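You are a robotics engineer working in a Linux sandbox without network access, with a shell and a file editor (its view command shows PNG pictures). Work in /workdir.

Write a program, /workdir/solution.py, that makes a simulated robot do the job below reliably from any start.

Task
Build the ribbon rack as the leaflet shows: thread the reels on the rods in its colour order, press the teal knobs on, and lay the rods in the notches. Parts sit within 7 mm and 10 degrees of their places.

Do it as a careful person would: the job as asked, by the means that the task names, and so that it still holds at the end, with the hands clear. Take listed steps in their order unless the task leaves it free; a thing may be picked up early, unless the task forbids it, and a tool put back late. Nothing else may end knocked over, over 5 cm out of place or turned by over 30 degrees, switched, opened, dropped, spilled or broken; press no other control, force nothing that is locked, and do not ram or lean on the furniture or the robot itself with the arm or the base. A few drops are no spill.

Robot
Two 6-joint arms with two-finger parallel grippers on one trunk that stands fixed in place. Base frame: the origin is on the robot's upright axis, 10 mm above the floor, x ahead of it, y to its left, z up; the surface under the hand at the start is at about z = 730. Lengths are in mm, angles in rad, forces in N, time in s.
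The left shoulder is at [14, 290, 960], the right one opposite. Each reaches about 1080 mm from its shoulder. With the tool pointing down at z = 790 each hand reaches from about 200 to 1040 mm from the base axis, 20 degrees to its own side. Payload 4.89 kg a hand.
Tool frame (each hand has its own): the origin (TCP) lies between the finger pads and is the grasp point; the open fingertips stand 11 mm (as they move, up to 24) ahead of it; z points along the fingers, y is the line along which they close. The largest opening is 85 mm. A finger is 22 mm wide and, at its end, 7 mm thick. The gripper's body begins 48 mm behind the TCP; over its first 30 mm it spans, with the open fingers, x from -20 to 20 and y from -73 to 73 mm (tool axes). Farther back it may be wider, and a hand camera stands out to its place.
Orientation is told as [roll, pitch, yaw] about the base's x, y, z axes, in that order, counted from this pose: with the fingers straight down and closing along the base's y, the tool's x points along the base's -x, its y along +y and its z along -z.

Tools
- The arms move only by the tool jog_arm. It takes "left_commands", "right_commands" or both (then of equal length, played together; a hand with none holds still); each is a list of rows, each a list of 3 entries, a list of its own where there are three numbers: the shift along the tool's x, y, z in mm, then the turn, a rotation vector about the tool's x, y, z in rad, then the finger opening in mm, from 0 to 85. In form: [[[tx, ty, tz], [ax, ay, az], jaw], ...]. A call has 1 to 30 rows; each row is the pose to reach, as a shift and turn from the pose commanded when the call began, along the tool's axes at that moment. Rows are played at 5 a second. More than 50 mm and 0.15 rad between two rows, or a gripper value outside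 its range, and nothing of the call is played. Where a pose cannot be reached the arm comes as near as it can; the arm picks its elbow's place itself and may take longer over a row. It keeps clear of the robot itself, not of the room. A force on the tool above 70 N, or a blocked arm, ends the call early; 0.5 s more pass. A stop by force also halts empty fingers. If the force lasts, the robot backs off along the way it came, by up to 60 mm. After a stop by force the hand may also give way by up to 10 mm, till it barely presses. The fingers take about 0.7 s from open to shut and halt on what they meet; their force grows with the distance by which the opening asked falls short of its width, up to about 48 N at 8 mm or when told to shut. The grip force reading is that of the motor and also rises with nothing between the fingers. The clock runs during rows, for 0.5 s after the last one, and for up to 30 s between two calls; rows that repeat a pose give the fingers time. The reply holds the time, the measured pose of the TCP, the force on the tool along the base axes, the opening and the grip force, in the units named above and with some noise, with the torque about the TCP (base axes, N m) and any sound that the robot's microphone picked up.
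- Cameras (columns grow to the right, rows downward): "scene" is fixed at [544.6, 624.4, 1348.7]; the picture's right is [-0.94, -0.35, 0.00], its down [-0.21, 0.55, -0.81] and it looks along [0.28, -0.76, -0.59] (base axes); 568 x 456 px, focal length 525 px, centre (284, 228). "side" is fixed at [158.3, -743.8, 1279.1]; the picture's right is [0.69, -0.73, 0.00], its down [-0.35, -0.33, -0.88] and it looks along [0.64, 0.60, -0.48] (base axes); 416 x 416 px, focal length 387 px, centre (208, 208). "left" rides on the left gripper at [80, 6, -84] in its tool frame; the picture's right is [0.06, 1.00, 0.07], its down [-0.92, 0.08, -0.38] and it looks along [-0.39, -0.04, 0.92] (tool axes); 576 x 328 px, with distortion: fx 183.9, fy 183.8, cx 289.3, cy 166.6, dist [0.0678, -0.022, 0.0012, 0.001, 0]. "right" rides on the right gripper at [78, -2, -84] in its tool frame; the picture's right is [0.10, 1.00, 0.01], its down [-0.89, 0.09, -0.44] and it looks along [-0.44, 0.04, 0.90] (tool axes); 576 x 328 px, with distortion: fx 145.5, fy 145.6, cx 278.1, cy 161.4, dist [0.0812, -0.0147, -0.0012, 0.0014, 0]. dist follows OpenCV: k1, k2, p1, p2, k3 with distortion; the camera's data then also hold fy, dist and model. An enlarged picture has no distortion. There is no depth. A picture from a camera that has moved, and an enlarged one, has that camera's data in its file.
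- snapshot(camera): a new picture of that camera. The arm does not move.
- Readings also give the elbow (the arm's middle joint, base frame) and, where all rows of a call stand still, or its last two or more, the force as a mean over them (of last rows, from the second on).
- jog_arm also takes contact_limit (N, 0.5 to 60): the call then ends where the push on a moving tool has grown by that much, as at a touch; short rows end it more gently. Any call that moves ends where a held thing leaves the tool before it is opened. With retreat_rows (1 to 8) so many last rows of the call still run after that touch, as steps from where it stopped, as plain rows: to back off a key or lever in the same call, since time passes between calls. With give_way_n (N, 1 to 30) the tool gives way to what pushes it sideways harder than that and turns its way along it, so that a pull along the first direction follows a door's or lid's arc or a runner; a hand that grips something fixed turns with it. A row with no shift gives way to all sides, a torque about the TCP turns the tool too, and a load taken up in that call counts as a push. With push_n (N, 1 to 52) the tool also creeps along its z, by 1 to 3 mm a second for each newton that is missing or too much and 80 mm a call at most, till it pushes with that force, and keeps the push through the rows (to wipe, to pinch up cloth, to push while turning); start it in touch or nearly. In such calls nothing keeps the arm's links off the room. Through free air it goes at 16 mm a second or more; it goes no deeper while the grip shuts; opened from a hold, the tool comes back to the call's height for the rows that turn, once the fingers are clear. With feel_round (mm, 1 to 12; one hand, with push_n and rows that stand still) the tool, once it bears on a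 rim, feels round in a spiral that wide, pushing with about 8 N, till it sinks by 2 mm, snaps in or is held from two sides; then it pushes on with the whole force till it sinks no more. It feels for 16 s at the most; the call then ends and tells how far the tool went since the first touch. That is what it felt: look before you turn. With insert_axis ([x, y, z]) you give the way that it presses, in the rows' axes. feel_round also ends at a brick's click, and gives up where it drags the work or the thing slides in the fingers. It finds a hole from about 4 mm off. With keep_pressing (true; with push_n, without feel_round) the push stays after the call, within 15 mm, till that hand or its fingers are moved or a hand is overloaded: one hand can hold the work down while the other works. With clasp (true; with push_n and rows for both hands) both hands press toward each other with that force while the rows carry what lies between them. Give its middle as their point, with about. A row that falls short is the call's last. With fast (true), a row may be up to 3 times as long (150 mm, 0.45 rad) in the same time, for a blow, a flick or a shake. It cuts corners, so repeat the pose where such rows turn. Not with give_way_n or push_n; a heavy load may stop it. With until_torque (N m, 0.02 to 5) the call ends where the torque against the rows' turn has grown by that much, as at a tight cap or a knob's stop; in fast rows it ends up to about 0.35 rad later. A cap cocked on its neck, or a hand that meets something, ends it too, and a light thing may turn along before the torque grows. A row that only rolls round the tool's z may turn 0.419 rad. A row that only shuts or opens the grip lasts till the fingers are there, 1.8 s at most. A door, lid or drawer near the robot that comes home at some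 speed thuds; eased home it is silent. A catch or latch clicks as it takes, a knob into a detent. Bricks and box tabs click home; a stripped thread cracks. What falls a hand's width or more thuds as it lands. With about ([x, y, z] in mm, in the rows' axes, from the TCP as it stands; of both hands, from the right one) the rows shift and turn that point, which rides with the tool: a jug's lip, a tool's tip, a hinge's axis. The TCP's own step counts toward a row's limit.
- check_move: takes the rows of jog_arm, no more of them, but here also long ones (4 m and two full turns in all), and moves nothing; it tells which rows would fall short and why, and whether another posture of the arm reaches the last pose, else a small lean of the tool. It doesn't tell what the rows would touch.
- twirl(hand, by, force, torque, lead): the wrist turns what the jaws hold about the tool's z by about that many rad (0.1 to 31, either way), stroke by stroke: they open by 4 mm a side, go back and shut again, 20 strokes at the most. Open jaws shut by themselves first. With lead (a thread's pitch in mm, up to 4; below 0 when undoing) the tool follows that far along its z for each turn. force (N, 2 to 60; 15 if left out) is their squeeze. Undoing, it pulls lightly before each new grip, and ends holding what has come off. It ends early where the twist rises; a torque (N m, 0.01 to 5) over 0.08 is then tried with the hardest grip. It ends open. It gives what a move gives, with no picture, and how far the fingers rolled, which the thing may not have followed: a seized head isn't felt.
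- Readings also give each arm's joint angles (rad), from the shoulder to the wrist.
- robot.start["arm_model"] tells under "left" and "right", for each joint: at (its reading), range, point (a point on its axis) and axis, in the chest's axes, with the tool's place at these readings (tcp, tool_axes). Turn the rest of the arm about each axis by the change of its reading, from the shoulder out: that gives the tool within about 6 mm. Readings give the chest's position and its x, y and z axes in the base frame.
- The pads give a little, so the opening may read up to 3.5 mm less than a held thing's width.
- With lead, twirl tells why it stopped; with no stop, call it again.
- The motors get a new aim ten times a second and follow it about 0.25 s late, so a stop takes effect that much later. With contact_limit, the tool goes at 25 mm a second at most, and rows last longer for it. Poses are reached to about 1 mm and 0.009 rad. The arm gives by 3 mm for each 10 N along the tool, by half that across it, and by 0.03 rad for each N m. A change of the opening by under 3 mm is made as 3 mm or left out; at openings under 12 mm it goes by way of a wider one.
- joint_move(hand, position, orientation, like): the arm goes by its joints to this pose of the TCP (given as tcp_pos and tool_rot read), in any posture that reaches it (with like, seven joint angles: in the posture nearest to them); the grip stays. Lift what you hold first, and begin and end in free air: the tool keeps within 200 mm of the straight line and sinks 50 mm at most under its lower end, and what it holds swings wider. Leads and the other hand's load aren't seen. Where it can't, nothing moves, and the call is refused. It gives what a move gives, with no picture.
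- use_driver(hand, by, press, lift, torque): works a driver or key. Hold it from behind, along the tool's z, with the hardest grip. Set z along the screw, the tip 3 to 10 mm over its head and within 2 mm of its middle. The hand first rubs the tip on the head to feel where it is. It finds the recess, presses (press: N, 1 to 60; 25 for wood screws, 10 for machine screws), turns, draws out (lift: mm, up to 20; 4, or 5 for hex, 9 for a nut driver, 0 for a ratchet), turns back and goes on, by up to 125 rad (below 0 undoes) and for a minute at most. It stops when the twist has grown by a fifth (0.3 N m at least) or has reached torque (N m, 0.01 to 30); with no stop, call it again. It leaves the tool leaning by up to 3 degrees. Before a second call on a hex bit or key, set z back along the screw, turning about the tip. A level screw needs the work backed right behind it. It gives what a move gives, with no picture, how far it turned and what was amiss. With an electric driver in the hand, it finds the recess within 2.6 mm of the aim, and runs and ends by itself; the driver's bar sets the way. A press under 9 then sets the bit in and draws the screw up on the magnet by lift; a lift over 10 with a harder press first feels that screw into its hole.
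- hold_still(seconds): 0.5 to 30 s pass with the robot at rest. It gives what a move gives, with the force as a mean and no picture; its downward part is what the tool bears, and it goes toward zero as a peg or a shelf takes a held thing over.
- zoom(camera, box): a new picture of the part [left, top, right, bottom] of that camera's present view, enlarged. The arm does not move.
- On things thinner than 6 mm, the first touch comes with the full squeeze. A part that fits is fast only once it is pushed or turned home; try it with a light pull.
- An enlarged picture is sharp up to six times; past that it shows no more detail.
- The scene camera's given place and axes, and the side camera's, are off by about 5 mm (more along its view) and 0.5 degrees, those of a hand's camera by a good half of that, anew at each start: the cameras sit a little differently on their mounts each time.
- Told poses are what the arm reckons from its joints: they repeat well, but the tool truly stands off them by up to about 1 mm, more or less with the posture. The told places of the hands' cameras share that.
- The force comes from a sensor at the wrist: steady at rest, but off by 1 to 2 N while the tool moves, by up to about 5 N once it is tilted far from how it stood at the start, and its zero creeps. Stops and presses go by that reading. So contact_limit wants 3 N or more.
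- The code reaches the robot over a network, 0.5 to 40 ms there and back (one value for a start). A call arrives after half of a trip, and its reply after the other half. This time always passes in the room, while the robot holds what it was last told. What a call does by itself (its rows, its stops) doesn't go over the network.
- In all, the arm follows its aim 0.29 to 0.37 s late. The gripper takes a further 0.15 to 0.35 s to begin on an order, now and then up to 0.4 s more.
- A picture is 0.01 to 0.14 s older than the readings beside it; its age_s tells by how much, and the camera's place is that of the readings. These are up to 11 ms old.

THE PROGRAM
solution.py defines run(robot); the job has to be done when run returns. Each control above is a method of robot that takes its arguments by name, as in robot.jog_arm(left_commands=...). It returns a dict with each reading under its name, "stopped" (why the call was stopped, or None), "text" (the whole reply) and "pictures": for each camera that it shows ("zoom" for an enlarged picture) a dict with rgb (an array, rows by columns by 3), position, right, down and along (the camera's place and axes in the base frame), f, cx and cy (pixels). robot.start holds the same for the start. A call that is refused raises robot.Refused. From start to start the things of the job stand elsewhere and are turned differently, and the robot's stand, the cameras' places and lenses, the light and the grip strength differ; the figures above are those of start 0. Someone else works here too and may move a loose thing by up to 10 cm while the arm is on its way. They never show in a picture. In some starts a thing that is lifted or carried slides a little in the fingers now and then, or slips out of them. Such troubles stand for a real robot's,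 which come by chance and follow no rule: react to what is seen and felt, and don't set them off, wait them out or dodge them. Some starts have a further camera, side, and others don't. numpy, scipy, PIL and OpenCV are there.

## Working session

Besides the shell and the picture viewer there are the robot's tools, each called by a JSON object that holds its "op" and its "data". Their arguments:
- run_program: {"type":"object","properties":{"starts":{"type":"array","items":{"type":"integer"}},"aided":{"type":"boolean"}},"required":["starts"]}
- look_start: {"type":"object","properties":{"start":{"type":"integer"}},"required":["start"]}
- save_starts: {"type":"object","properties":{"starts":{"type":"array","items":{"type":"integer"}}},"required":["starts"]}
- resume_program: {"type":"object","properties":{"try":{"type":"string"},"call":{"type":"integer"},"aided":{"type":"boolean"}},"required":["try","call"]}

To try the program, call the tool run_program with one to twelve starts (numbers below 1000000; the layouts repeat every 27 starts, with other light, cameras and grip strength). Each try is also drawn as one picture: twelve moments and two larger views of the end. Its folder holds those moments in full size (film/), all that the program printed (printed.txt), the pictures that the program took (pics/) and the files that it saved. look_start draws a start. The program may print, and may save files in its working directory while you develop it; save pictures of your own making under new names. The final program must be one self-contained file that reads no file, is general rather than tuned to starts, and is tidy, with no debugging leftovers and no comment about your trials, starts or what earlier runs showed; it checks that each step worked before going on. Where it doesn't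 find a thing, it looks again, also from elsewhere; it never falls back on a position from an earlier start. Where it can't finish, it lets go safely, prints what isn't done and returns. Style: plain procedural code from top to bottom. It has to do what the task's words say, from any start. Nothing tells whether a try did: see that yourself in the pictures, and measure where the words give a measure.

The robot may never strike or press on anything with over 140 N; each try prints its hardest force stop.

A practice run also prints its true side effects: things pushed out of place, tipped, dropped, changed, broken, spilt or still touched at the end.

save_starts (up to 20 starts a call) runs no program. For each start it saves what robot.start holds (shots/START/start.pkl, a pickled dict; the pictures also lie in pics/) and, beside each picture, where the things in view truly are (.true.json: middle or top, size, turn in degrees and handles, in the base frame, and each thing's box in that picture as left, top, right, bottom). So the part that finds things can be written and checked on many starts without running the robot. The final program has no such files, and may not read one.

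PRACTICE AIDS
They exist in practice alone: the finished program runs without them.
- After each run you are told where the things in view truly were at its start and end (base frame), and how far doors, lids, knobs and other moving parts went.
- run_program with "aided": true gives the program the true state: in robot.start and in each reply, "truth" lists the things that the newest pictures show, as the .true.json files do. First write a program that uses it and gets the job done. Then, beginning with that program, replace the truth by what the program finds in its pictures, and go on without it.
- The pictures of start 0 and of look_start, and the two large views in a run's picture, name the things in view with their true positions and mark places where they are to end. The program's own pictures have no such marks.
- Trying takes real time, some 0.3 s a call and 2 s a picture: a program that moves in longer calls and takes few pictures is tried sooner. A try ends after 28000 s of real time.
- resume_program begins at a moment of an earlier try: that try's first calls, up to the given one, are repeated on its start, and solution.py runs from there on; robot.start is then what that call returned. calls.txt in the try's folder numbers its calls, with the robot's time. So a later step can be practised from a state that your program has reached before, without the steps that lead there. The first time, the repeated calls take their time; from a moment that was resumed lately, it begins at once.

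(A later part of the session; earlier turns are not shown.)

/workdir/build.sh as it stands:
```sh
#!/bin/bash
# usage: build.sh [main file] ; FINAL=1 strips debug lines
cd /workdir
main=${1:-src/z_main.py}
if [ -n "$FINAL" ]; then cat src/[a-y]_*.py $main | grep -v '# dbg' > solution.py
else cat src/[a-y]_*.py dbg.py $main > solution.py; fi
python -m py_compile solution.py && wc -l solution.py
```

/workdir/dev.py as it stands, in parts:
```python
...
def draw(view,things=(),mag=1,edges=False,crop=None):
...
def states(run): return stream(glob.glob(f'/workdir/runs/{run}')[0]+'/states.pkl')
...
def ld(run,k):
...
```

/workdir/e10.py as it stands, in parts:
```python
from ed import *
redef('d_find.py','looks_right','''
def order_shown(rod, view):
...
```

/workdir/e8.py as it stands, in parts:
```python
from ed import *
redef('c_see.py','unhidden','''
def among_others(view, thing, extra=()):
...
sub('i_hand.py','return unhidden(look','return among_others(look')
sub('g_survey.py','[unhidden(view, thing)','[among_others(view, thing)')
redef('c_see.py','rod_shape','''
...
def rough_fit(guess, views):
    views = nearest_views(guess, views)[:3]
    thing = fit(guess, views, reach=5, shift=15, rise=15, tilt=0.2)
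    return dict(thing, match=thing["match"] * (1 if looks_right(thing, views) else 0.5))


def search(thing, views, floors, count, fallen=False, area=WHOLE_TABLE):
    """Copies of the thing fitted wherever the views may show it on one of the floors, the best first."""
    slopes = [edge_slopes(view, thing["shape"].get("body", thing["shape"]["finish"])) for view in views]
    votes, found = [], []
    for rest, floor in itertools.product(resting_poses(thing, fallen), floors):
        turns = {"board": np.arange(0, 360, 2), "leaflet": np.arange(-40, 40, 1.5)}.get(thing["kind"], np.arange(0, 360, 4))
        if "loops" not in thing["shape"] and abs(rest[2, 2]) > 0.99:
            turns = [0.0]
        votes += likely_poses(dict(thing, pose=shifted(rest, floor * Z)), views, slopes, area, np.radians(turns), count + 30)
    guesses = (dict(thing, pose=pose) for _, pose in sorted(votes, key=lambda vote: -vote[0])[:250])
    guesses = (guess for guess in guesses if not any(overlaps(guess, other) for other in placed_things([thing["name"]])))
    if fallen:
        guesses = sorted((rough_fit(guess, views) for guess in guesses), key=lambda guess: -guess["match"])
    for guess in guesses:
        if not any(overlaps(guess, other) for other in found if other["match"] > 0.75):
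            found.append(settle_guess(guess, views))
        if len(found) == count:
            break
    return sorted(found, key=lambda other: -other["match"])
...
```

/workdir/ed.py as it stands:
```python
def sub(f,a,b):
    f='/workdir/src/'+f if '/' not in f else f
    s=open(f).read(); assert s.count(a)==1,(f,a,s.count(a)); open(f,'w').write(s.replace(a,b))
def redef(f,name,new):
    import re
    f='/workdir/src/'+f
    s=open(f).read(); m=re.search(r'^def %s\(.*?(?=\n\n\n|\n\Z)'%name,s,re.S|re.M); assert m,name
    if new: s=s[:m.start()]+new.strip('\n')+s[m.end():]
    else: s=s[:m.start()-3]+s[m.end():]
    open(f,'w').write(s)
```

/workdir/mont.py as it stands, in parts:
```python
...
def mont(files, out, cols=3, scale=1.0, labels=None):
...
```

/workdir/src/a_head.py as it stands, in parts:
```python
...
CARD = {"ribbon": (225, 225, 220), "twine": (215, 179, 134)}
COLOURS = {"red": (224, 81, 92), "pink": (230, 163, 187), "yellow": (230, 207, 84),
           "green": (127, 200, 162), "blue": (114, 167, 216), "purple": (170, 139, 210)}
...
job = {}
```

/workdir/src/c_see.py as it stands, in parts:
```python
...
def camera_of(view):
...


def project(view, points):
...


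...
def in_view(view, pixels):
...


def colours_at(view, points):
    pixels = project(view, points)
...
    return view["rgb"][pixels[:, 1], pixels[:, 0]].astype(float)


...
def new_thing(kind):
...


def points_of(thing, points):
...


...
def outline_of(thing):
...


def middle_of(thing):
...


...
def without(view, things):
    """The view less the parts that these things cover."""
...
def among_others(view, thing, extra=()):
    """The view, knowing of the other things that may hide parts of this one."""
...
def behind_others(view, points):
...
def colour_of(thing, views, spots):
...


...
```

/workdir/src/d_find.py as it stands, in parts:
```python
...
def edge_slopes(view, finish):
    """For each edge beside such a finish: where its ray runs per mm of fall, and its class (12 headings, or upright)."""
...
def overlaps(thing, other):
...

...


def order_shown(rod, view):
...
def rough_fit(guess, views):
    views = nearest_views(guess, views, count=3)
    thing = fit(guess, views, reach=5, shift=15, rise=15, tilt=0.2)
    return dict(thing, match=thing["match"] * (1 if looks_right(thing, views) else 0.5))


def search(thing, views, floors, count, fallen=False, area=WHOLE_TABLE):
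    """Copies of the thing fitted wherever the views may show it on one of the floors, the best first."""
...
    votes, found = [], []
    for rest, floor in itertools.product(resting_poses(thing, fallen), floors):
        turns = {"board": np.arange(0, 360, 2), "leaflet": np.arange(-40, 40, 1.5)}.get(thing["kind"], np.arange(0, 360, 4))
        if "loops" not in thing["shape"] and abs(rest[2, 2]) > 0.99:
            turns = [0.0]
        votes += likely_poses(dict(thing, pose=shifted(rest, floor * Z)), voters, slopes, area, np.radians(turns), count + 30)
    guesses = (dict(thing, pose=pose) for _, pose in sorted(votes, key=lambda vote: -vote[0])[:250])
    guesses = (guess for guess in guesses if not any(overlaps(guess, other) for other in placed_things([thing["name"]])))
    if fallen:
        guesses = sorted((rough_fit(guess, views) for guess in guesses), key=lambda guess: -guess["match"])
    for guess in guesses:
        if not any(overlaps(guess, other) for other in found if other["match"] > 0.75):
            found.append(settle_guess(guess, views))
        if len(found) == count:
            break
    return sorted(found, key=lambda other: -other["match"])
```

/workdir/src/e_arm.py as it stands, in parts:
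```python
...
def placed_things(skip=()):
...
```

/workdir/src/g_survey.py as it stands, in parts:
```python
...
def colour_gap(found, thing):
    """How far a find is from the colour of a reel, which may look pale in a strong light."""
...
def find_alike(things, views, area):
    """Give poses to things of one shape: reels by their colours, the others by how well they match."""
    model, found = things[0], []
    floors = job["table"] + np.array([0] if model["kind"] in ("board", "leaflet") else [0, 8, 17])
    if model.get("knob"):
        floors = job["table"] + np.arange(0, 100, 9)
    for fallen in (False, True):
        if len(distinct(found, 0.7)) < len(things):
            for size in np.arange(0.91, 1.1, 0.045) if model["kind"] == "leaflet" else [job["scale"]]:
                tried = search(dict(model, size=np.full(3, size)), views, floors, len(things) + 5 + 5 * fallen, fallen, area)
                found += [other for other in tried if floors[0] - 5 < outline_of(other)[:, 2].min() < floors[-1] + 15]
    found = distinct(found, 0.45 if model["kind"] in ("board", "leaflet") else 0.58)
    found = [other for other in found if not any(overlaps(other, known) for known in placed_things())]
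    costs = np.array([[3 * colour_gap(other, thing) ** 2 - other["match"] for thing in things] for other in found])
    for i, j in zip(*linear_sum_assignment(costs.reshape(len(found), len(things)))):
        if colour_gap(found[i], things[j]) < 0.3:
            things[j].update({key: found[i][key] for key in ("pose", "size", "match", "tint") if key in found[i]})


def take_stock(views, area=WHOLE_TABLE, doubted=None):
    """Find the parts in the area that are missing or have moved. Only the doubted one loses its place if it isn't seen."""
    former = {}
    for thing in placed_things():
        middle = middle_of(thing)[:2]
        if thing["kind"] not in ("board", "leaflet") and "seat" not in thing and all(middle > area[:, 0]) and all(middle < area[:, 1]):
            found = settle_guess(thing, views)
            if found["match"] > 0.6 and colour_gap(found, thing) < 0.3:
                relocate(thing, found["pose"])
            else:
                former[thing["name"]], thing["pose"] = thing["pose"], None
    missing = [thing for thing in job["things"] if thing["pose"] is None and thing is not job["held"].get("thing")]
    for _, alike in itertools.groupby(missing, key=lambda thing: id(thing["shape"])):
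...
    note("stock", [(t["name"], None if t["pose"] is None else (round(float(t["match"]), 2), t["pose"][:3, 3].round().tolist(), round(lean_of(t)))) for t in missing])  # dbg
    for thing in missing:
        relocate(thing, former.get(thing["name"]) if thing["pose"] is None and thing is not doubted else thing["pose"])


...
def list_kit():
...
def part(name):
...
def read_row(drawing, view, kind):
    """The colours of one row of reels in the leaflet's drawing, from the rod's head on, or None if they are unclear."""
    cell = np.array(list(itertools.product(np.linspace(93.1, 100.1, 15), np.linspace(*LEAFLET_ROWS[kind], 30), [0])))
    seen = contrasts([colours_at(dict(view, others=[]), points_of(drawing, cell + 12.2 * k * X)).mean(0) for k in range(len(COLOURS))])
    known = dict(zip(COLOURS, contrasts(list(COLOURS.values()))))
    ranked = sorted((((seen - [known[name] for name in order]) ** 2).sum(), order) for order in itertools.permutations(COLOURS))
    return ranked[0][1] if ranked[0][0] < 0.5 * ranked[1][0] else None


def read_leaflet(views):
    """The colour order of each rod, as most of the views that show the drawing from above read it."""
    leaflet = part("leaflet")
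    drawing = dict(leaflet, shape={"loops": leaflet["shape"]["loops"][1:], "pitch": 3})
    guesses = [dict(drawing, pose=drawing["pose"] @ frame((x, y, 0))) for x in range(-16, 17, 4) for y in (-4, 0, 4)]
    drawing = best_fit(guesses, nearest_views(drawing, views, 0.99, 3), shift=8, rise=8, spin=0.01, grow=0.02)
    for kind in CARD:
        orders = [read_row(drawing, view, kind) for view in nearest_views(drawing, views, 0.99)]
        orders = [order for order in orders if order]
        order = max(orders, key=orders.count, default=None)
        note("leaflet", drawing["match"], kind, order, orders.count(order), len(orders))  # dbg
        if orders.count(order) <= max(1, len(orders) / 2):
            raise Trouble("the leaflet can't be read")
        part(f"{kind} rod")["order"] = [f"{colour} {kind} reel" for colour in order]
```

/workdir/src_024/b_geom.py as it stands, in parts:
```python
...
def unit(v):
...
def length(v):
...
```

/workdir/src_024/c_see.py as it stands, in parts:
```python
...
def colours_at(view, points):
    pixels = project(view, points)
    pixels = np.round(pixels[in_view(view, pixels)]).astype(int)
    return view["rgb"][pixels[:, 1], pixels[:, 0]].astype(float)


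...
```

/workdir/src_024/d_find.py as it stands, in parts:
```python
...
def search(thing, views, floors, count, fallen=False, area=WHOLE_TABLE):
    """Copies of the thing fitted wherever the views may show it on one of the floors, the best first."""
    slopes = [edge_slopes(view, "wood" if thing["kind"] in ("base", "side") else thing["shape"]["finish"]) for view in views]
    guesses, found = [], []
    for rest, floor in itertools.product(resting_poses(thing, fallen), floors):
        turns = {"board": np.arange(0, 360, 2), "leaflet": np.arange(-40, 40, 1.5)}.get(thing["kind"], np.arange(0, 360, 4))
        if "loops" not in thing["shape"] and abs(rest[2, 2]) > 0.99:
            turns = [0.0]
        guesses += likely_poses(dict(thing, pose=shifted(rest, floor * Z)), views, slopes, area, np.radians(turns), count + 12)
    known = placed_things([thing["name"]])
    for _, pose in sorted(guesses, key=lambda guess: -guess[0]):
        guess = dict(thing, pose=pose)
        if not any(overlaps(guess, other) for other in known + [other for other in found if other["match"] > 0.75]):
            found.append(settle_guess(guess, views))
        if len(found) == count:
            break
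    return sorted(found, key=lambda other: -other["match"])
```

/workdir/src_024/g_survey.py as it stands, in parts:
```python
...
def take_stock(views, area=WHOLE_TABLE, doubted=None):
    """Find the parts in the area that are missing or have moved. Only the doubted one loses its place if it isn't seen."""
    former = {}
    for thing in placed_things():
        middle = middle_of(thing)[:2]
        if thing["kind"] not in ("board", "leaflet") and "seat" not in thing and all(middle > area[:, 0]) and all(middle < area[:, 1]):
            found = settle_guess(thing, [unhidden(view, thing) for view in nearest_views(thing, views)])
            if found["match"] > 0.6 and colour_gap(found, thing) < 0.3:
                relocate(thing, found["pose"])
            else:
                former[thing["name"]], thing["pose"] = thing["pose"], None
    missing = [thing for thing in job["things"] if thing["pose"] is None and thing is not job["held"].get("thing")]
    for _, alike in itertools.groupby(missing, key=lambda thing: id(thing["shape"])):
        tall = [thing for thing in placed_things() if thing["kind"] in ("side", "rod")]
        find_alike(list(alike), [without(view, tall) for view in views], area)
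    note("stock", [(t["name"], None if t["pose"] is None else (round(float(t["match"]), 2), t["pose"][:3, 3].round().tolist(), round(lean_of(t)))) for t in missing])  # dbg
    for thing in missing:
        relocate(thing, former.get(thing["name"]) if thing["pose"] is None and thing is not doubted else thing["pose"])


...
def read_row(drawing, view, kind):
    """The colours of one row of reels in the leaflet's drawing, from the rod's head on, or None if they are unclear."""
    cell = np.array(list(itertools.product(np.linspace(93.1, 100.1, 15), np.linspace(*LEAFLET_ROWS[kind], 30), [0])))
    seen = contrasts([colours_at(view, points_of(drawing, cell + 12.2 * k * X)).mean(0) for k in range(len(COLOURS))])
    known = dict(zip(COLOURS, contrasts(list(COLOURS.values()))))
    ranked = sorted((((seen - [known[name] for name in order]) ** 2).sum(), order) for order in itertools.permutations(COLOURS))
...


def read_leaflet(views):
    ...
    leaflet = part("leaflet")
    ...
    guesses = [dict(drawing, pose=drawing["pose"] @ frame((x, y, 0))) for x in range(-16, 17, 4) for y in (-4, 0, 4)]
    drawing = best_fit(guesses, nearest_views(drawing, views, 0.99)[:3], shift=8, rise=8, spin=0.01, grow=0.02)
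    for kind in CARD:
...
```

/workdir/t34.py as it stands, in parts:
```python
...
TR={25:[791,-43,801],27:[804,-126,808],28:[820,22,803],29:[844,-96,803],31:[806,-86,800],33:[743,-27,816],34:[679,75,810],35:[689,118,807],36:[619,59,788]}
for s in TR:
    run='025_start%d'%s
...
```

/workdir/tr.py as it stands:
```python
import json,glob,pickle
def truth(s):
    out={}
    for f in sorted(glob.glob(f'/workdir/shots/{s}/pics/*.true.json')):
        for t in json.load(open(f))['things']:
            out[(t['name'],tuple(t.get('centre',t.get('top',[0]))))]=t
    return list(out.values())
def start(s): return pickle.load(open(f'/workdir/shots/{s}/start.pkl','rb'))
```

View /workdir/v/a.png

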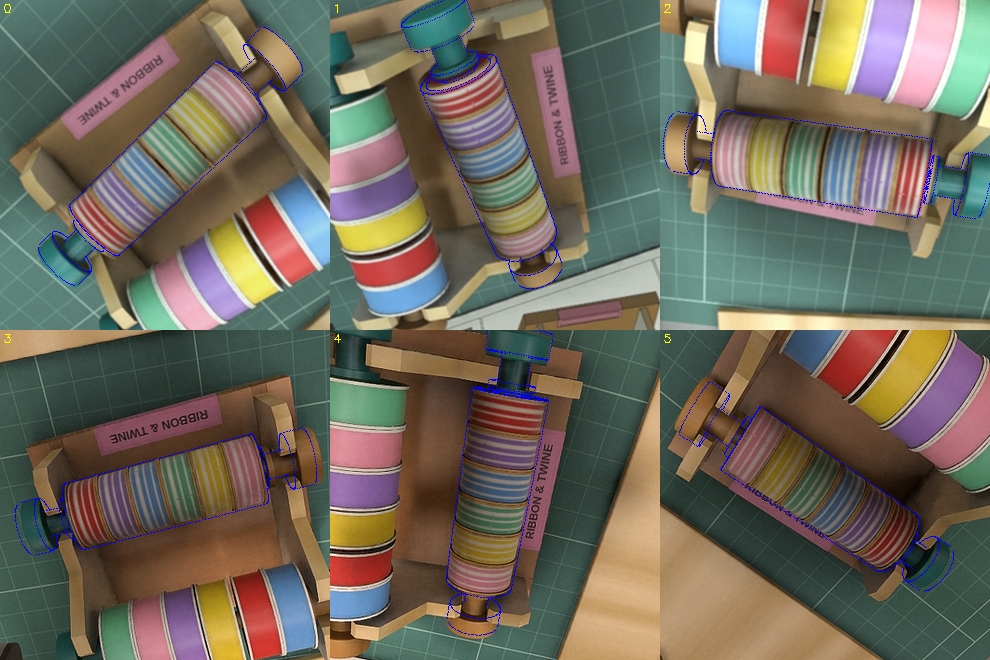

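```bash
cd /workdir && cat > e11.py <<'EOF'
from ed import *
sub('c_see.py','''    pixels = np.round(pixels[in_view(view, pixels)]).astype(int)
''','''    pixels = np.round(pixels[in_view(view, pixels) & ~behind_others(view, points)]).astype(int)
''')
redef('d_find.py','nearest_views','''
def nearest_views(thing, views, share=0.5, count=6):
    """The nearest views that take in such a share of the thing, and in which it is not mostly hidden."""
    outline, middle = outline_of(thing), middle_of(thing)
    showing = (among_others(view, thing) for view in sorted(views, key=lambda view: length(camera_of(view)[:3, 3] - middle))
               if in_view(view, project(view, outline)).mean() > share)
    return list(itertools.islice((view for view in showing if behind_others(view, outline).mean() < 1.15 - share), count))
''')
sub('d_find.py','nearest_views(guess, views)[:3]','nearest_views(guess, views, count=3)')
sub('g_survey.py','nearest_views(drawing, views, 0.99)[:3]','nearest_views(drawing, views, 0.99, 3)')
sub('g_survey.py','[among_others(view, thing) for view in nearest_views(thing, views)]','views')
sub('g_survey.py','''        tall = [thing for thing in placed_things() if thing["kind"] in ("side", "rod")]
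        find_alike(list(alike), [without(view, tall) for view in views], area)
''','''        find_alike(list(alike), views, area)
''')
sub('g_survey.py','''[colours_at(view, points_of(drawing, cell + 12.2 * k * X)).mean(0) for k in range(len(COLOURS))]''','''[colours_at(dict(view, others=[]), points_of(drawing, cell + 12.2 * k * X)).mean(0) for k in range(len(COLOURS))]''')
sub('d_find.py','''    slopes = [edge_slopes(view, thing["shape"].get("body", thing["shape"]["finish"])) for view in views]
''','''    voters = [without(view, [other for other in placed_things() if other["kind"] in ("side", "rod") and not fallen]) for view in views]
    slopes = [edge_slopes(view, thing["shape"].get("body", thing["shape"]["finish"])) for view in voters]
''')
sub('d_find.py','floor * Z)), views, slopes','floor * Z)), voters, slopes')
EOF
python e11.py
cat > reg.py <<'EOF'
from dev import *
import dev
dev.note=lambda *a: None
for run in sys.argv[1:]:
    S=[s for s in states(run) if s['left']==21][0]; V=ld(run,S['tours']); job.update(S); old={t['name']:t for t in job['things']}; t0=time.time()
    job['things']=list_kit(); take_stock(V); out=[]
    for t in job['things']:
        olds=[o for o in old.values() if o['pose'] is not None and (o['name']==t['name'] if 'colour' in t else o['kind']==t['kind'])]
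        if t['pose'] is None: out.append(('LOST ' if old[t['name']]['pose'] is not None else 'none ')+t['name'])
        else:
            d=min([length(middle_of(o)-middle_of(t)) for o in olds]+[999])
            if d>2 or t['match']<0.66 and t['kind'] not in ('board','leaflet'): out.append(f"{t['name']} {t['match']:.2f} d{d:.0f}")
    try: read_leaflet(V); ok=all(part(k+' rod')['order']==old[k+' rod']['order'] for k in CARD)
    except Exception as e: ok=str(e)
    print(run,ok,out,round(time.time()-t0),flush=True)
EOF
export OMP_NUM_THREADS=1 OPENBLAS_NUM_THREADS=1; (timeout 570 python reg.py $(cd runs; ls -d 025_* 019_*) > v/r1.txt 2>&1 &); timeout 280 python t34.py | grep -v stock; timeout 290 python reg.py 013_start1{2,4,8,9} 013_start2{0,1,3} 012_start1{0,1,3,7} 2>&1; sleep 2; cat v/r1.txt
```

```text
013_start12 True ['ribbon rod 0.89 d531'] 26
013_start14 True ['yellow twine reel 0.65 d0', 'second knob 0.72 d2'] 32
013_start18 True [] 25
013_start19 True [] 26
013_start20 True ['twine rod 0.91 d607'] 27
013_start21 True [] 28
013_start23 True ['twine rod 0.84 d463'] 38
012_start10 True [] 27
012_start11 True [] 25
019_start15 True [] 39
019_start16 True [] 27
019_start22 True [] 38
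019_start24 True [] 27
019_start25 True [] 35
019_start26 True [] 29
019_start6 True ['red twine reel 0.81 d999'] 25
019_start8 True [] 29
025_start25 True ['pink ribbon reel 0.64 d0'] 33
025_start27 True [] 34
025_start28 True [] 27
025_start29 True ['yellow ribbon reel 0.90 d999'] 29
025_start30 True [] 41
025_start31 True [] 27
025_start32 True [] 24
025_start33 True [] 25
025_start34 True ['pink twine reel 0.87 d119'] 41
```

```bash
cd /workdir && export OMP_NUM_THREADS=1 OPENBLAS_NUM_THREADS=1; sed -i 's/^for s in TR:/for s in map(int,sys.argv[1:]):/' t34.py; (timeout 500 python -u t34.py 28 29 36 25 35 > v/r2.txt 2>&1 &) ; cat > t40.py <<'EOF'
from dev import *
import dev
dev.note=lambda *a: None
run='025_start34'; S=[s for s in states(run) if s['left']==21][0]; V=ld(run,S['tours']); job.update(S); print([(t['name'],t['pose'] is not None and t['pose'][:3,3].round().tolist()) for t in job['things'] if t['kind']=='twine'])
job['things']=list_kit(); take_stock(V); print([(t['name'],t['pose'][:3,3].round().tolist(),round(float(t['match']),2),round(float(colour_gap(t,t)),2)) for t in job['things'] if t['kind']=='twine'])
t=part('pink twine reel'); mont([draw(v,[t],1,crop=(middle_of(t),240)) for v in nearest_views(t,V)[:4]],'v/a.png',4)
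EOF
python t40.py; sleep 150; grep -v stock v/r2.txt
```

```text
[('red twine reel', [737.0, -366.0, 753.0]), ('pink twine reel', [521.0, 65.0, 753.0]), ('yellow twine reel', [560.0, 291.0, 760.0]), ('green twine reel', [478.0, 392.0, 759.0]), ('blue twine reel', [500.0, -375.0, 756.0]), ('purple twine reel', [614.0, -331.0, 761.0])]
[('red twine reel', [737.0, -366.0, 753.0], 0.92, 0.11), ('pink twine reel', [523.0, -53.0, 765.0], 0.87, 0.29), ('yellow twine reel', [560.0, 291.0, 760.0], 0.84, 0.03), ('green twine reel', [478.0, 392.0, 759.0], 0.92, 0.12), ('blue twine reel', [500.0, -375.0, 756.0], 0.84, 0.05), ('purple twine reel', [614.0, -331.0, 761.0], 0.81, 0.04)]
28 [807.62  -3.49] [-1.08  0.32  1.09] 80 off 31.8 26 [0.99 0.99 0.99] 46 s
29 3 none
36 [598.96  31.25] [-1.11  0.24  0.73] 91 off 2.0 9 [1.   0.99 0.99] 2 s
25 [775.85 -70.24] [-0.72 -1.04  0.97] 81 off 34.5 24 [0.99 0.94 0.98] 47 s
```

View /workdir/v/a.png

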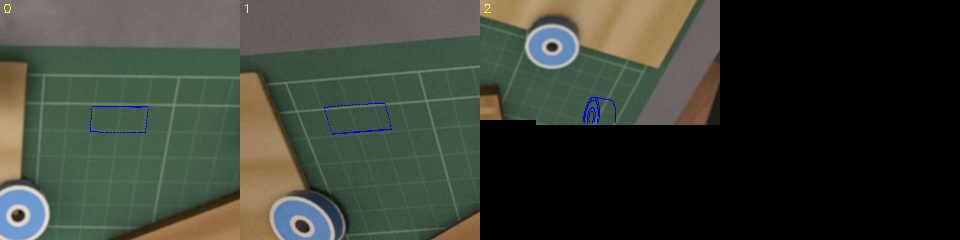

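```bash
cd /workdir && export OMP_NUM_THREADS=1 OPENBLAS_NUM_THREADS=1; cat > e12.py <<'EOF'
from ed import *
redef('d_find.py','nearest_views','''
def nearest_views(thing, views, share=0.5, count=6):
    """The nearest views that take in such a share of the thing, not mostly hidden, and of a reel one of its faces."""
    outline, middle = outline_of(thing), middle_of(thing)
    if thing["kind"] in CARD:
        views = [view for view in views if abs(unit(camera_of(view)[:3, 3] - middle) @ thing["pose"][:3, 2]) > 0.25]
    showing = (among_others(view, thing) for view in sorted(views, key=lambda view: length(camera_of(view)[:3, 3] - middle))
               if in_view(view, project(view, outline)).mean() > share)
    return list(itertools.islice((view for view in showing if behind_others(view, outline).mean() < 1.15 - share), count))
''')
EOF
python e12.py; cat > fp.py <<'EOF'
from dev import *
# best false finds when everything real is already known
for run in sys.argv[1:]:
    S=[s for s in states(run) if s['left']==21][0]; V=ld(run,S['tours']); job.update(S); out=[]
    for t in placed_things():
        if t['kind']=='knob': out.append(f"real {t['match']:.2f}{colour_of(t,nearest_views(t,V),t['shape']['spots']).astype(int)}")
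    for kind in ('knob','twine','ribbon','rod'):
        T=[t for t in search(new_thing(kind),V,job['table']+np.array([0,8,17]),6,True) if -5<outline_of(t)[:,2].min()-job['table']<32 and not any(overlaps(t,o) for o in placed_things())]
        for t in T[:1]: out.append(f"{kind} {t['match']:.2f}"+(f"{colour_of(t,nearest_views(t,V),t['shape']['spots']).astype(int)}" if kind=='knob' else '')+(f"@{middle_of(t).astype(int)}v{len(nearest_views(t,V))}" if t['match']>.55 else ''))
    print(run,*out,flush=True)
EOF
(timeout 400 python fp.py 025_start{25,27,28,29,30} > v/r2.txt 2>&1 &); timeout 400 python fp.py 025_start{31,32,33,34,35}; sleep 15; cat v/r2.txt
```

```text
025_start31 real 0.88[ 84 141 123] real 0.81[ 60 128 110] knob 0.48[ 77 109  91] twine 0.38 ribbon 0.42 rod 0.44
025_start32 real 0.92[ 47 114 113] real 0.88[ 54 131 134] knob 0.44[58 93 85] twine 0.31 ribbon 0.35 rod 0.58@[636 220 754]v6
025_start33 real 0.90[ 93 178 169] real 0.85[ 90 170 165] knob 0.45[ 84 113 106] twine 0.48 ribbon 0.44 rod 0.41
025_start34 real 0.93[ 53 102 106] real 0.74[ 59 113 120] knob 0.32[65 91 73] twine 0.52 ribbon 0.34 rod 0.42
025_start35 real 0.93[ 84 142 133] real 0.79[ 61 116 106] knob 0.23[ 98 143 162] twine 0.47 ribbon 0.31 rod 0.51
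025_start25 real 0.94[104 202 197] real 0.91[ 81 170 163] knob 0.16[106 158 110] twine 0.43 ribbon 0.60@[663  89 781]v2 rod 0.48
025_start27 real 0.88[ 55 133 141] real 0.85[ 66 140 143] knob 0.37[108 164 133] twine 0.34 ribbon 0.20 rod 0.47
025_start28 real 0.92[ 85 169 167] real 0.91[ 56 127 123] knob 0.46[ 79 114 104] twine 0.45 ribbon 0.39 rod 0.44
025_start29 real 0.91[ 59 128 121] real 0.89[ 64 118 110] knob 0.49[ 72 101  90] twine 0.42 ribbon 0.36 rod 0.47
025_start30 real 0.95[ 86 157 148] real 0.95[ 91 165 151] knob 0.22[ 85 116  88] twine 0.21 ribbon 0.36 rod 0.46
```

```bash
cd /workdir && cat > e13.py <<'EOF'
from ed import *
sub('g_survey.py','''                found += [other for other in tried if floors[0]''','''                found += [other for other in tried if other["match"] > 0.66 * fallen
                          and floors[0]''')
EOF
python e13.py && ./build.sh && OMP_NUM_THREADS=1 python reg.py 025_start34 012_start17
```

```text
1750 solution.py
025_start34 True ['pink twine reel 0.61 d0'] 44
012_start17 True [] 41
```

{"op": "run_program", "data": {"starts": [42,35,37,38,39,40], "aided": true}}

```text
start 42: the program crashed; ended at 73 s after 108 calls; force stops 0; side effects: none; picture: runs/026_start42/film.png
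truly, at the start (base frame, mm): ribbon rack base middle [759.0, -74.0, 749.0], turned -174.0 degrees; rack side middle [809.0, 218.0, 800.0], turned 92.0 degrees; reel rod middle [637.0, 445.0, 750.0], turned -168.0 degrees; pink twine reel middle [803.0, 91.0, 755.0], turned 66.0 degrees; yellow twine reel middle [630.0, -260.0, 757.0], turned -89.0 degrees; green twine reel middle [565.0, 324.0, 757.0], turned -92.0 degrees; blue twine reel middle [831.0, -196.0, 757.0], turned -68.0 degrees; purple twine reel middle [850.0, 252.0, 757.0], turned -119.0 degrees; red twine reel middle [770.0, -264.0, 757.0], turned -67.0 degrees; rack side middle [855.0, -312.0, 800.0], turned -82.0 degrees; reel rod middle [674.0, -403.0, 821.0], turned -31.0 degrees; blue ribbon reel middle [710.0, 332.0, 757.0], turned -90.0 degrees; red ribbon reel middle [613.0, -389.0, 757.0], turned 107.0 degrees; yellow ribbon reel middle [784.0, -460.0, 754.0], turned 90.0 degrees; purple ribbon reel middle [541.0, 204.0, 757.0], turned -162.0 degrees; pink ribbon reel middle [591.0, -198.0, 749.0], turned 127.0 degrees
truly, at the end (base frame, mm): ribbon rack base middle [759.0, -74.0, 749.0], turned -174.0 degrees; rack side middle [809.0, 218.0, 800.0], turned 92.0 degrees; reel rod middle [637.0, 445.0, 750.0], turned -168.0 degrees; pink twine reel middle [803.0, 91.0, 755.0], turned 66.0 degrees; yellow twine reel middle [630.0, -260.0, 757.0], turned -89.0 degrees; green twine reel middle [565.0, 324.0, 757.0], turned -92.0 degrees; blue twine reel middle [831.0, -196.0, 757.0], turned -68.0 degrees; purple twine reel middle [850.0, 252.0, 757.0], turned -119.0 degrees; red twine reel middle [770.0, -264.0, 757.0], turned -67.0 degrees; rack side middle [855.0, -312.0, 800.0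], turned -82.0 degrees; reel rod middle [674.0, -403.0, 821.0], turned -31.0 degrees; blue ribbon reel middle [710.0, 332.0, 757.0], turned -90.0 degrees; red ribbon reel middle [613.0, -389.0, 757.0], turned 107.0 degrees; yellow ribbon reel middle [784.0, -460.0, 754.0], turned 90.0 degrees; purple ribbon reel middle [541.0, 204.0, 757.0], turned -162.0 degrees; pink ribbon reel middle [591.0, -198.0, 749.0], turned 127.0 degrees
Traceback (most recent call last):
  File "solution.py", line 1747, in run
    while steps and attempt(*steps[0][1:]):
                    ~~~~~~~^^^^^^^^^^^^^^^
  File "solution.py", line 1719, in attempt
    step(*arguments)
    ~~~~^^^^^^^^^^^^
  File "solution.py", line 1552, in ready_rod
    stand_rod(kind, slack=2.0)
    ~~~~~~~~~^^^^^^^^^^^^^^^^^
  File "solution.py", line 1541, in stand_rod
    take_up(rod, goals)
    ~~~~~~~^^^^^^^^^^^^
  File "solution.py", line 1385, in take_up
    grasp(grip or plan_room(thing, goals, skip))
    ~~~~~^^^^^^^^^^^^^^^^^^^^^^^^^^^^^^^^^^^^^^^
  File "solution.py", line 1361, in grasp
    check_place(hand, thing)
    ~~~~~~~~~~~^^^^^^^^^^^^^
  File "solution.py", line 1272, in check_place
    view = look_at(hand, thing, [load()] if job["held"] else [])
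  File "solution.py", line 1263, in look_at
    return among_others(look(hand, middle, length(outline_of(thing) - middle).max() + 12), thing, [fingers, *in_front])
  File "solution.py", line 333, in among_others
    others = [other for other in placed_things([thing["name"]]) + list(extra) if other["kind"] != "board"]
                                                                                 ~~~~~^^^^^^^^
KeyError: 'kind'

start 35: the program crashed; ended at 75 s after 108 calls; force stops 0; side effects: none; picture: runs/026_start35/film.png
truly, at the start (base frame, mm): ribbon rack base middle [712.0, 107.0, 739.0], turned -91.0 degrees; rack side middle [795.0, 394.0, 790.0], turned 88.0 degrees; reel rod middle [658.0, 392.0, 811.0], turned -22.0 degrees; pink twine reel middle [770.0, -65.0, 747.0], turned -35.0 degrees; yellow twine reel middle [615.0, -16.0, 739.0], turned -2.0 degrees; green twine reel middle [756.0, 332.0, 747.0], turned 43.0 degrees; blue twine reel middle [530.0, 481.0, 747.0], turned 4.0 degrees; purple twine reel middle [541.0, 263.0, 739.0], turned -27.0 degrees; red twine reel middle [700.0, -13.0, 743.0], turned -66.0 degrees; rack side middle [832.0, -113.0, 790.0], turned 108.0 degrees; reel rod middle [875.0, -188.0, 811.0], turned 34.0 degrees; blue ribbon reel middle [700.0, -150.0, 747.0], turned 159.0 degrees; red ribbon reel middle [637.0, 320.0, 747.0], turned -125.0 degrees; yellow ribbon reel middle [761.0, -252.0, 747.0], turned 50.0 degrees; purple ribbon reel middle [524.0, 334.0, 747.0], turned 48.0 degrees; pink ribbon reel middle [674.0, 469.0, 747.0], turned -178.0 degrees
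truly, at the end (base frame, mm): ribbon rack base middle [712.0, 107.0, 739.0], turned -91.0 degrees; rack side middle [795.0, 394.0, 790.0], turned 88.0 degrees; reel rod middle [658.0, 392.0, 811.0], turned -22.0 degrees; pink twine reel middle [770.0, -65.0, 747.0], turned -35.0 degrees; yellow twine reel middle [615.0, -16.0, 739.0], turned -2.0 degrees; green twine reel middle [756.0, 332.0, 747.0], turned 43.0 degrees; blue twine reel middle [530.0, 481.0, 747.0], turned 4.0 degrees; purple twine reel middle [541.0, 263.0, 739.0], turned -27.0 degrees; red twine reel middle [700.0, -13.0, 743.0], turned -66.0 degrees; rack side middle [832.0, -113.0, 790.0], turned 108.0 degrees; reel rod middle [875.0, -188.0, 811.0], turned 34.0 degrees; blue ribbon reel middle [700.0, -150.0, 747.0], turned 159.0 degrees; red ribbon reel middle [637.0, 320.0, 747.0], turned -125.0 degrees; yellow ribbon reel middle [761.0, -252.0, 747.0], turned 50.0 degrees; purple ribbon reel middle [524.0, 334.0, 747.0], turned 48.0 degrees; pink ribbon reel middle [674.0, 469.0, 747.0], turned -178.0 degrees
Traceback (most recent call last):
  File "solution.py", line 1747, in run
    while steps and attempt(*steps[0][1:]):
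                    ~~~~~~~^^^^^^^^^^^^^^^
  File "solution.py", line 1719, in attempt
    step(*arguments)
    ~~~~^^^^^^^^^^^^
  File "solution.py", line 1552, in ready_rod
    stand_rod(kind, slack=2.0)
    ~~~~~~~~~^^^^^^^^^^^^^^^^^
  File "solution.py", line 1541, in stand_rod
    take_up(rod, goals)
    ~~~~~~~^^^^^^^^^^^^
  File "solution.py", line 1385, in take_up
    grasp(grip or plan_room(thing, goals, skip))
    ~~~~~^^^^^^^^^^^^^^^^^^^^^^^^^^^^^^^^^^^^^^^
  File "solution.py", line 1361, in grasp
    check_place(hand, thing)
    ~~~~~~~~~~~^^^^^^^^^^^^^
  File "solution.py", line 1272, in check_place
    view = look_at(hand, thing, [load()] if job["held"] else [])
  File "solution.py", line 1263, in look_at
    return among_others(look(hand, middle, length(outline_of(thing) - middle).max() + 12), thing, [fingers, *in_front])
  File "solution.py", line 333, in among_others
    others = [other for other in placed_things([thing["name"]]) + list(extra) if other["kind"] != "board"]
                                                                                 ~~~~~^^^^^^^^
KeyError: 'kind'

start 37: the program crashed; ended at 74 s after 108 calls; force stops 0; side effects: none; picture: runs/026_start37/film.png
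truly, at the start (base frame, mm): ribbon rack base middle [771.0, 53.0, 748.0], turned 12.0 degrees; rack side middle [876.0, 354.0, 800.0], turned 96.0 degrees; reel rod middle [762.0, 276.0, 822.0], turned -17.0 degrees; pink twine reel middle [936.0, 380.0, 753.0], turned -149.0 degrees; yellow twine reel middle [920.0, -296.0, 756.0], turned -67.0 degrees; green twine reel middle [842.0, -291.0, 756.0], turned -34.0 degrees; blue twine reel middle [661.0, 229.0, 756.0], turned 53.0 degrees; purple twine reel middle [781.0, 398.0, 756.0], turned -108.0 degrees; red twine reel middle [736.0, -154.0, 756.0], turned -141.0 degrees; rack side middle [902.0, -190.0, 800.0], turned 97.0 degrees; reel rod middle [773.0, -196.0, 822.0], turned 106.0 degrees; blue ribbon reel middle [624.0, -198.0, 756.0], turned -161.0 degrees; red ribbon reel middle [600.0, 406.0, 756.0], turned -67.0 degrees; yellow ribbon reel middle [943.0, -181.0, 756.0], turned -149.0 degrees; purple ribbon reel middle [677.0, 453.0, 756.0], turned -109.0 degrees; pink ribbon reel middle [635.0, -128.0, 756.0], turned 99.0 degrees
truly, at the end (base frame, mm): ribbon rack base middle [771.0, 53.0, 748.0], turned 12.0 degrees; rack side middle [876.0, 354.0, 800.0], turned 96.0 degrees; reel rod middle [762.0, 276.0, 822.0], turned -17.0 degrees; pink twine reel middle [936.0, 380.0, 753.0], turned -149.0 degrees; yellow twine reel middle [920.0, -296.0, 756.0], turned -67.0 degrees; green twine reel middle [842.0, -291.0, 756.0], turned -34.0 degrees; blue twine reel middle [661.0, 229.0, 756.0], turned 53.0 degrees; purple twine reel middle [781.0, 398.0, 756.0], turned -108.0 degrees; red twine reel middle [736.0, -154.0, 756.0], turned -141.0 degrees; rack side middle [902.0, -190.0, 800.0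], turned 97.0 degrees; reel rod middle [773.0, -196.0, 822.0], turned 106.0 degrees; blue ribbon reel middle [624.0, -198.0, 756.0], turned -161.0 degrees; red ribbon reel middle [600.0, 406.0, 756.0], turned -67.0 degrees; yellow ribbon reel middle [943.0, -181.0, 756.0], turned -149.0 degrees; purple ribbon reel middle [677.0, 453.0, 756.0], turned -109.0 degrees; pink ribbon reel middle [635.0, -128.0, 756.0], turned 99.0 degrees
Traceback (most recent call last):
  File "solution.py", line 1747, in run
    while steps and attempt(*steps[0][1:]):
                    ~~~~~~~^^^^^^^^^^^^^^^
  File "solution.py", line 1719, in attempt
    step(*arguments)
    ~~~~^^^^^^^^^^^^
  File "solution.py", line 1552, in ready_rod
    stand_rod(kind, slack=2.0)
    ~~~~~~~~~^^^^^^^^^^^^^^^^^
  File "solution.py", line 1541, in stand_rod
    take_up(rod, goals)
    ~~~~~~~^^^^^^^^^^^^
  File "solution.py", line 1385, in take_up
    grasp(grip or plan_room(thing, goals, skip))
    ~~~~~^^^^^^^^^^^^^^^^^^^^^^^^^^^^^^^^^^^^^^^
  File "solution.py", line 1361, in grasp
    check_place(hand, thing)
    ~~~~~~~~~~~^^^^^^^^^^^^^
  File "solution.py", line 1272, in check_place
    view = look_at(hand, thing, [load()] if job["held"] else [])
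  File "solution.py", line 1263, in look_at
    return among_others(look(hand, middle, length(outline_of(thing) - middle).max() + 12), thing, [fingers, *in_front])
  File "solution.py", line 333, in among_others
    others = [other for other in placed_things([thing["name"]]) + list(extra) if other["kind"] != "board"]
                                                                                 ~~~~~^^^^^^^^
KeyError: 'kind'

start 38: the program crashed; ended at 74 s after 108 calls; force stops 0; side effects: none; picture: runs/026_start38/film.png
truly, at the start (base frame, mm): ribbon rack base middle [694.0, 66.0, 745.0], turned 23.0 degrees; rack side middle [693.0, 344.0, 795.0], turned 106.0 degrees; reel rod middle [443.0, 298.0, 817.0], turned -86.0 degrees; pink twine reel middle [542.0, 297.0, 752.0], turned 85.0 degrees; yellow twine reel middle [480.0, 226.0, 752.0], turned -35.0 degrees; green twine reel middle [559.0, -315.0, 752.0], turned 117.0 degrees; blue twine reel middle [813.0, -244.0, 752.0], turned -140.0 degrees; purple twine reel middle [731.0, -249.0, 752.0], turned 60.0 degrees; red twine reel middle [533.0, 193.0, 752.0], turned 112.0 degrees; rack side middle [775.0, -198.0, 795.0], turned 94.0 degrees; reel rod middle [608.0, -112.0, 817.0], turned 59.0 degrees; blue ribbon reel middle [698.0, -344.0, 749.0], turned 56.0 degrees; red ribbon reel middle [780.0, 338.0, 750.0], turned 117.0 degrees; yellow ribbon reel middle [723.0, -90.0, 752.0], turned -144.0 degrees; purple ribbon reel middle [640.0, 456.0, 752.0], turned 114.0 degrees; pink ribbon reel middle [621.0, -252.0, 752.0], turned -51.0 degrees
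truly, at the end (base frame, mm): ribbon rack base middle [694.0, 66.0, 745.0], turned 23.0 degrees; rack side middle [693.0, 344.0, 795.0], turned 106.0 degrees; reel rod middle [443.0, 298.0, 817.0], turned -86.0 degrees; pink twine reel middle [542.0, 297.0, 752.0], turned 85.0 degrees; yellow twine reel middle [480.0, 226.0, 752.0], turned -35.0 degrees; green twine reel middle [559.0, -315.0, 752.0], turned 117.0 degrees; blue twine reel middle [813.0, -244.0, 752.0], turned -140.0 degrees; purple twine reel middle [731.0, -249.0, 752.0], turned 60.0 degrees; red twine reel middle [533.0, 193.0, 752.0], turned 112.0 degrees; rack side middle [775.0, -198.0, 795.0], turned 94.0 degrees; reel rod middle [608.0, -112.0, 817.0], turned 59.0 degrees; blue ribbon reel middle [698.0, -344.0, 749.0], turned 56.0 degrees; red ribbon reel middle [780.0, 338.0, 750.0], turned 117.0 degrees; yellow ribbon reel middle [723.0, -90.0, 752.0], turned -144.0 degrees; purple ribbon reel middle [640.0, 456.0, 752.0], turned 114.0 degrees; pink ribbon reel middle [621.0, -252.0, 752.0], turned -51.0 degrees
Traceback (most recent call last):
  File "solution.py", line 1747, in run
    while steps and attempt(*steps[0][1:]):
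                    ~~~~~~~^^^^^^^^^^^^^^^
  File "solution.py", line 1719, in attempt
    step(*arguments)
    ~~~~^^^^^^^^^^^^
  File "solution.py", line 1552, in ready_rod
    stand_rod(kind, slack=2.0)
    ~~~~~~~~~^^^^^^^^^^^^^^^^^
  File "solution.py", line 1541, in stand_rod
    take_up(rod, goals)
    ~~~~~~~^^^^^^^^^^^^
  File "solution.py", line 1385, in take_up
    grasp(grip or plan_room(thing, goals, skip))
    ~~~~~^^^^^^^^^^^^^^^^^^^^^^^^^^^^^^^^^^^^^^^
  File "solution.py", line 1361, in grasp
    check_place(hand, thing)
    ~~~~~~~~~~~^^^^^^^^^^^^^
  File "solution.py", line 1272, in check_place
    view = look_at(hand, thing, [load()] if job["held"] else [])
  File "solution.py", line 1263, in look_at
    return among_others(look(hand, middle, length(outline_of(thing) - middle).max() + 12), thing, [fingers, *in_front])
  File "solution.py", line 333, in among_others
    others = [other for other in placed_things([thing["name"]]) + list(extra) if other["kind"] != "board"]
                                                                                 ~~~~~^^^^^^^^
KeyError: 'kind'

start 39: the program crashed; ended at 75 s after 108 calls; force stops 0; side effects: none; picture: runs/026_start39/film.png
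truly, at the start (base frame, mm): ribbon rack base middle [673.0, 97.0, 752.0], turned -141.0 degrees; rack side middle [794.0, 414.0, 800.0], turned 111.0 degrees; reel rod middle [592.0, 336.0, 821.0], turned 99.0 degrees; pink twine reel middle [549.0, 219.0, 752.0], turned -124.0 degrees; yellow twine reel middle [784.0, -223.0, 759.0], turned -78.0 degrees; green twine reel middle [525.0, 449.0, 756.0], turned -162.0 degrees; blue twine reel middle [671.0, -63.0, 759.0], turned 47.0 degrees; purple twine reel middle [738.0, 512.0, 759.0], turned -149.0 degrees; red twine reel middle [573.0, -250.0, 759.0], turned -89.0 degrees; rack side middle [844.0, -172.0, 800.0], turned 85.0 degrees; reel rod middle [876.0, -113.0, 821.0], turned 76.0 degrees; blue ribbon reel middle [729.0, -274.0, 759.0], turned 43.0 degrees; red ribbon reel middle [633.0, 256.0, 759.0], turned -125.0 degrees; yellow ribbon reel middle [713.0, 276.0, 759.0], turned -139.0 degrees; purple ribbon reel middle [870.0, 368.0, 757.0], turned 158.0 degrees; pink ribbon reel middle [626.0, -124.0, 759.0], turned 70.0 degrees
truly, at the end (base frame, mm): ribbon rack base middle [673.0, 97.0, 752.0], turned -141.0 degrees; rack side middle [794.0, 414.0, 800.0], turned 111.0 degrees; reel rod middle [592.0, 336.0, 821.0], turned 99.0 degrees; pink twine reel middle [549.0, 219.0, 752.0], turned -124.0 degrees; yellow twine reel middle [784.0, -223.0, 759.0], turned -78.0 degrees; green twine reel middle [525.0, 449.0, 756.0], turned -162.0 degrees; blue twine reel middle [671.0, -63.0, 759.0], turned 47.0 degrees; purple twine reel middle [738.0, 512.0, 759.0], turned -149.0 degrees; red twine reel middle [573.0, -250.0, 759.0], turned -89.0 degrees; rack side middle [844.0, -172.0, 800.0],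 turned 85.0 degrees; reel rod middle [876.0, -113.0, 821.0], turned 76.0 degrees; blue ribbon reel middle [729.0, -274.0, 759.0], turned 43.0 degrees; red ribbon reel middle [633.0, 256.0, 759.0], turned -125.0 degrees; yellow ribbon reel middle [713.0, 276.0, 759.0], turned -139.0 degrees; purple ribbon reel middle [870.0, 368.0, 757.0], turned 158.0 degrees; pink ribbon reel middle [626.0, -124.0, 759.0], turned 70.0 degrees
Traceback (most recent call last):
  File "solution.py", line 1747, in run
    while steps and attempt(*steps[0][1:]):
                    ~~~~~~~^^^^^^^^^^^^^^^
  File "solution.py", line 1719, in attempt
    step(*arguments)
    ~~~~^^^^^^^^^^^^
  File "solution.py", line 1552, in ready_rod
    stand_rod(kind, slack=2.0)
    ~~~~~~~~~^^^^^^^^^^^^^^^^^
  File "solution.py", line 1541, in stand_rod
    take_up(rod, goals)
    ~~~~~~~^^^^^^^^^^^^
  File "solution.py", line 1385, in take_up
    grasp(grip or plan_room(thing, goals, skip))
    ~~~~~^^^^^^^^^^^^^^^^^^^^^^^^^^^^^^^^^^^^^^^
  File "solution.py", line 1361, in grasp
    check_place(hand, thing)
    ~~~~~~~~~~~^^^^^^^^^^^^^
  File "solution.py", line 1272, in check_place
    view = look_at(hand, thing, [load()] if job["held"] else [])
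  File "solution.py", line 1263, in look_at
    return among_others(look(hand, middle, length(outline_of(thing) - middle).max() + 12), thing, [fingers, *in_front])
  File "solution.py", line 333, in among_others
    others = [other for other in placed_things([thing["name"]]) + list(extra) if other["kind"] != "board"]
                                                                                 ~~~~~^^^^^^^^
KeyError: 'kind'

start 40: the program crashed; ended at 77 s after 108 calls; force stops 0; side effects: none; picture: runs/026_start40/film.png
truly, at the start (base frame, mm): ribbon rack base middle [806.0, -4.0, 739.0], turned 102.0 degrees; rack side middle [852.0, 265.0, 789.0], turned 88.0 degrees; reel rod middle [707.0, 152.0, 811.0], turned 33.0 degrees; pink twine reel middle [677.0, -417.0, 747.0], turned -41.0 degrees; yellow twine reel middle [592.0, 202.0, 747.0], turned 143.0 degrees; green twine reel middle [556.0, 370.0, 739.0], turned 15.0 degrees; blue twine reel middle [722.0, -384.0, 747.0], turned 78.0 degrees; purple twine reel middle [752.0, 215.0, 747.0], turned 64.0 degrees; red twine reel middle [726.0, -194.0, 747.0], turned -143.0 degrees; rack side middle [884.0, -241.0, 789.0], turned 106.0 degrees; reel rod middle [899.0, -145.0, 811.0], turned -43.0 degrees; blue ribbon reel middle [616.0, -290.0, 744.0], turned 78.0 degrees; red ribbon reel middle [778.0, -280.0, 747.0], turned 55.0 degrees; yellow ribbon reel middle [669.0, 211.0, 747.0], turned 46.0 degrees; purple ribbon reel middle [641.0, 386.0, 747.0], turned 81.0 degrees; pink ribbon reel middle [722.0, 372.0, 747.0], turned 159.0 degrees
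truly, at the end (base frame, mm): ribbon rack base middle [806.0, -4.0, 739.0], turned 102.0 degrees; rack side middle [852.0, 265.0, 789.0], turned 88.0 degrees; reel rod middle [707.0, 152.0, 811.0], turned 33.0 degrees; pink twine reel middle [677.0, -417.0, 747.0], turned -41.0 degrees; yellow twine reel middle [592.0, 202.0, 747.0], turned 143.0 degrees; green twine reel middle [556.0, 370.0, 739.0], turned 15.0 degrees; blue twine reel middle [722.0, -384.0, 747.0], turned 78.0 degrees; purple twine reel middle [752.0, 215.0, 747.0], turned 64.0 degrees; red twine reel middle [726.0, -194.0, 747.0], turned -143.0 degrees; rack side middle [884.0, -241.0, 789.0], turned 106.0 degrees; reel rod middle [899.0, -145.0, 811.0], turned -43.0 degrees; blue ribbon reel middle [616.0, -290.0, 744.0], turned 78.0 degrees; red ribbon reel middle [778.0, -280.0, 747.0], turned 55.0 degrees; yellow ribbon reel middle [669.0, 211.0, 747.0], turned 46.0 degrees; purple ribbon reel middle [641.0, 386.0, 747.0], turned 81.0 degrees; pink ribbon reel middle [722.0, 372.0, 747.0], turned 159.0 degrees
Traceback (most recent call last):
  File "solution.py", line 1747, in run
    while steps and attempt(*steps[0][1:]):
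                    ~~~~~~~^^^^^^^^^^^^^^^
  File "solution.py", line 1719, in attempt
    step(*arguments)
    ~~~~^^^^^^^^^^^^
  File "solution.py", line 1552, in ready_rod
    stand_rod(kind, slack=2.0)
    ~~~~~~~~~^^^^^^^^^^^^^^^^^
  File "solution.py", line 1541, in stand_rod
    take_up(rod, goals)
    ~~~~~~~^^^^^^^^^^^^
  File "solution.py", line 1385, in take_up
    grasp(grip or plan_room(thing, goals, skip))
    ~~~~~^^^^^^^^^^^^^^^^^^^^^^^^^^^^^^^^^^^^^^^
  File "solution.py", line 1361, in grasp
    check_place(hand, thing)
    ~~~~~~~~~~~^^^^^^^^^^^^^
  File "solution.py", line 1272, in check_place
    view = look_at(hand, thing, [load()] if job["held"] else [])
  File "solution.py", line 1263, in look_at
    return among_others(look(hand, middle, length(outline_of(thing) - middle).max() + 12), thing, [fingers, *in_front])
  File "solution.py", line 333, in among_others
    others = [other for other in placed_things([thing["name"]]) + list(extra) if other["kind"] != "board"]
                                                                                 ~~~~~^^^^^^^^
KeyError: 'kind'
```

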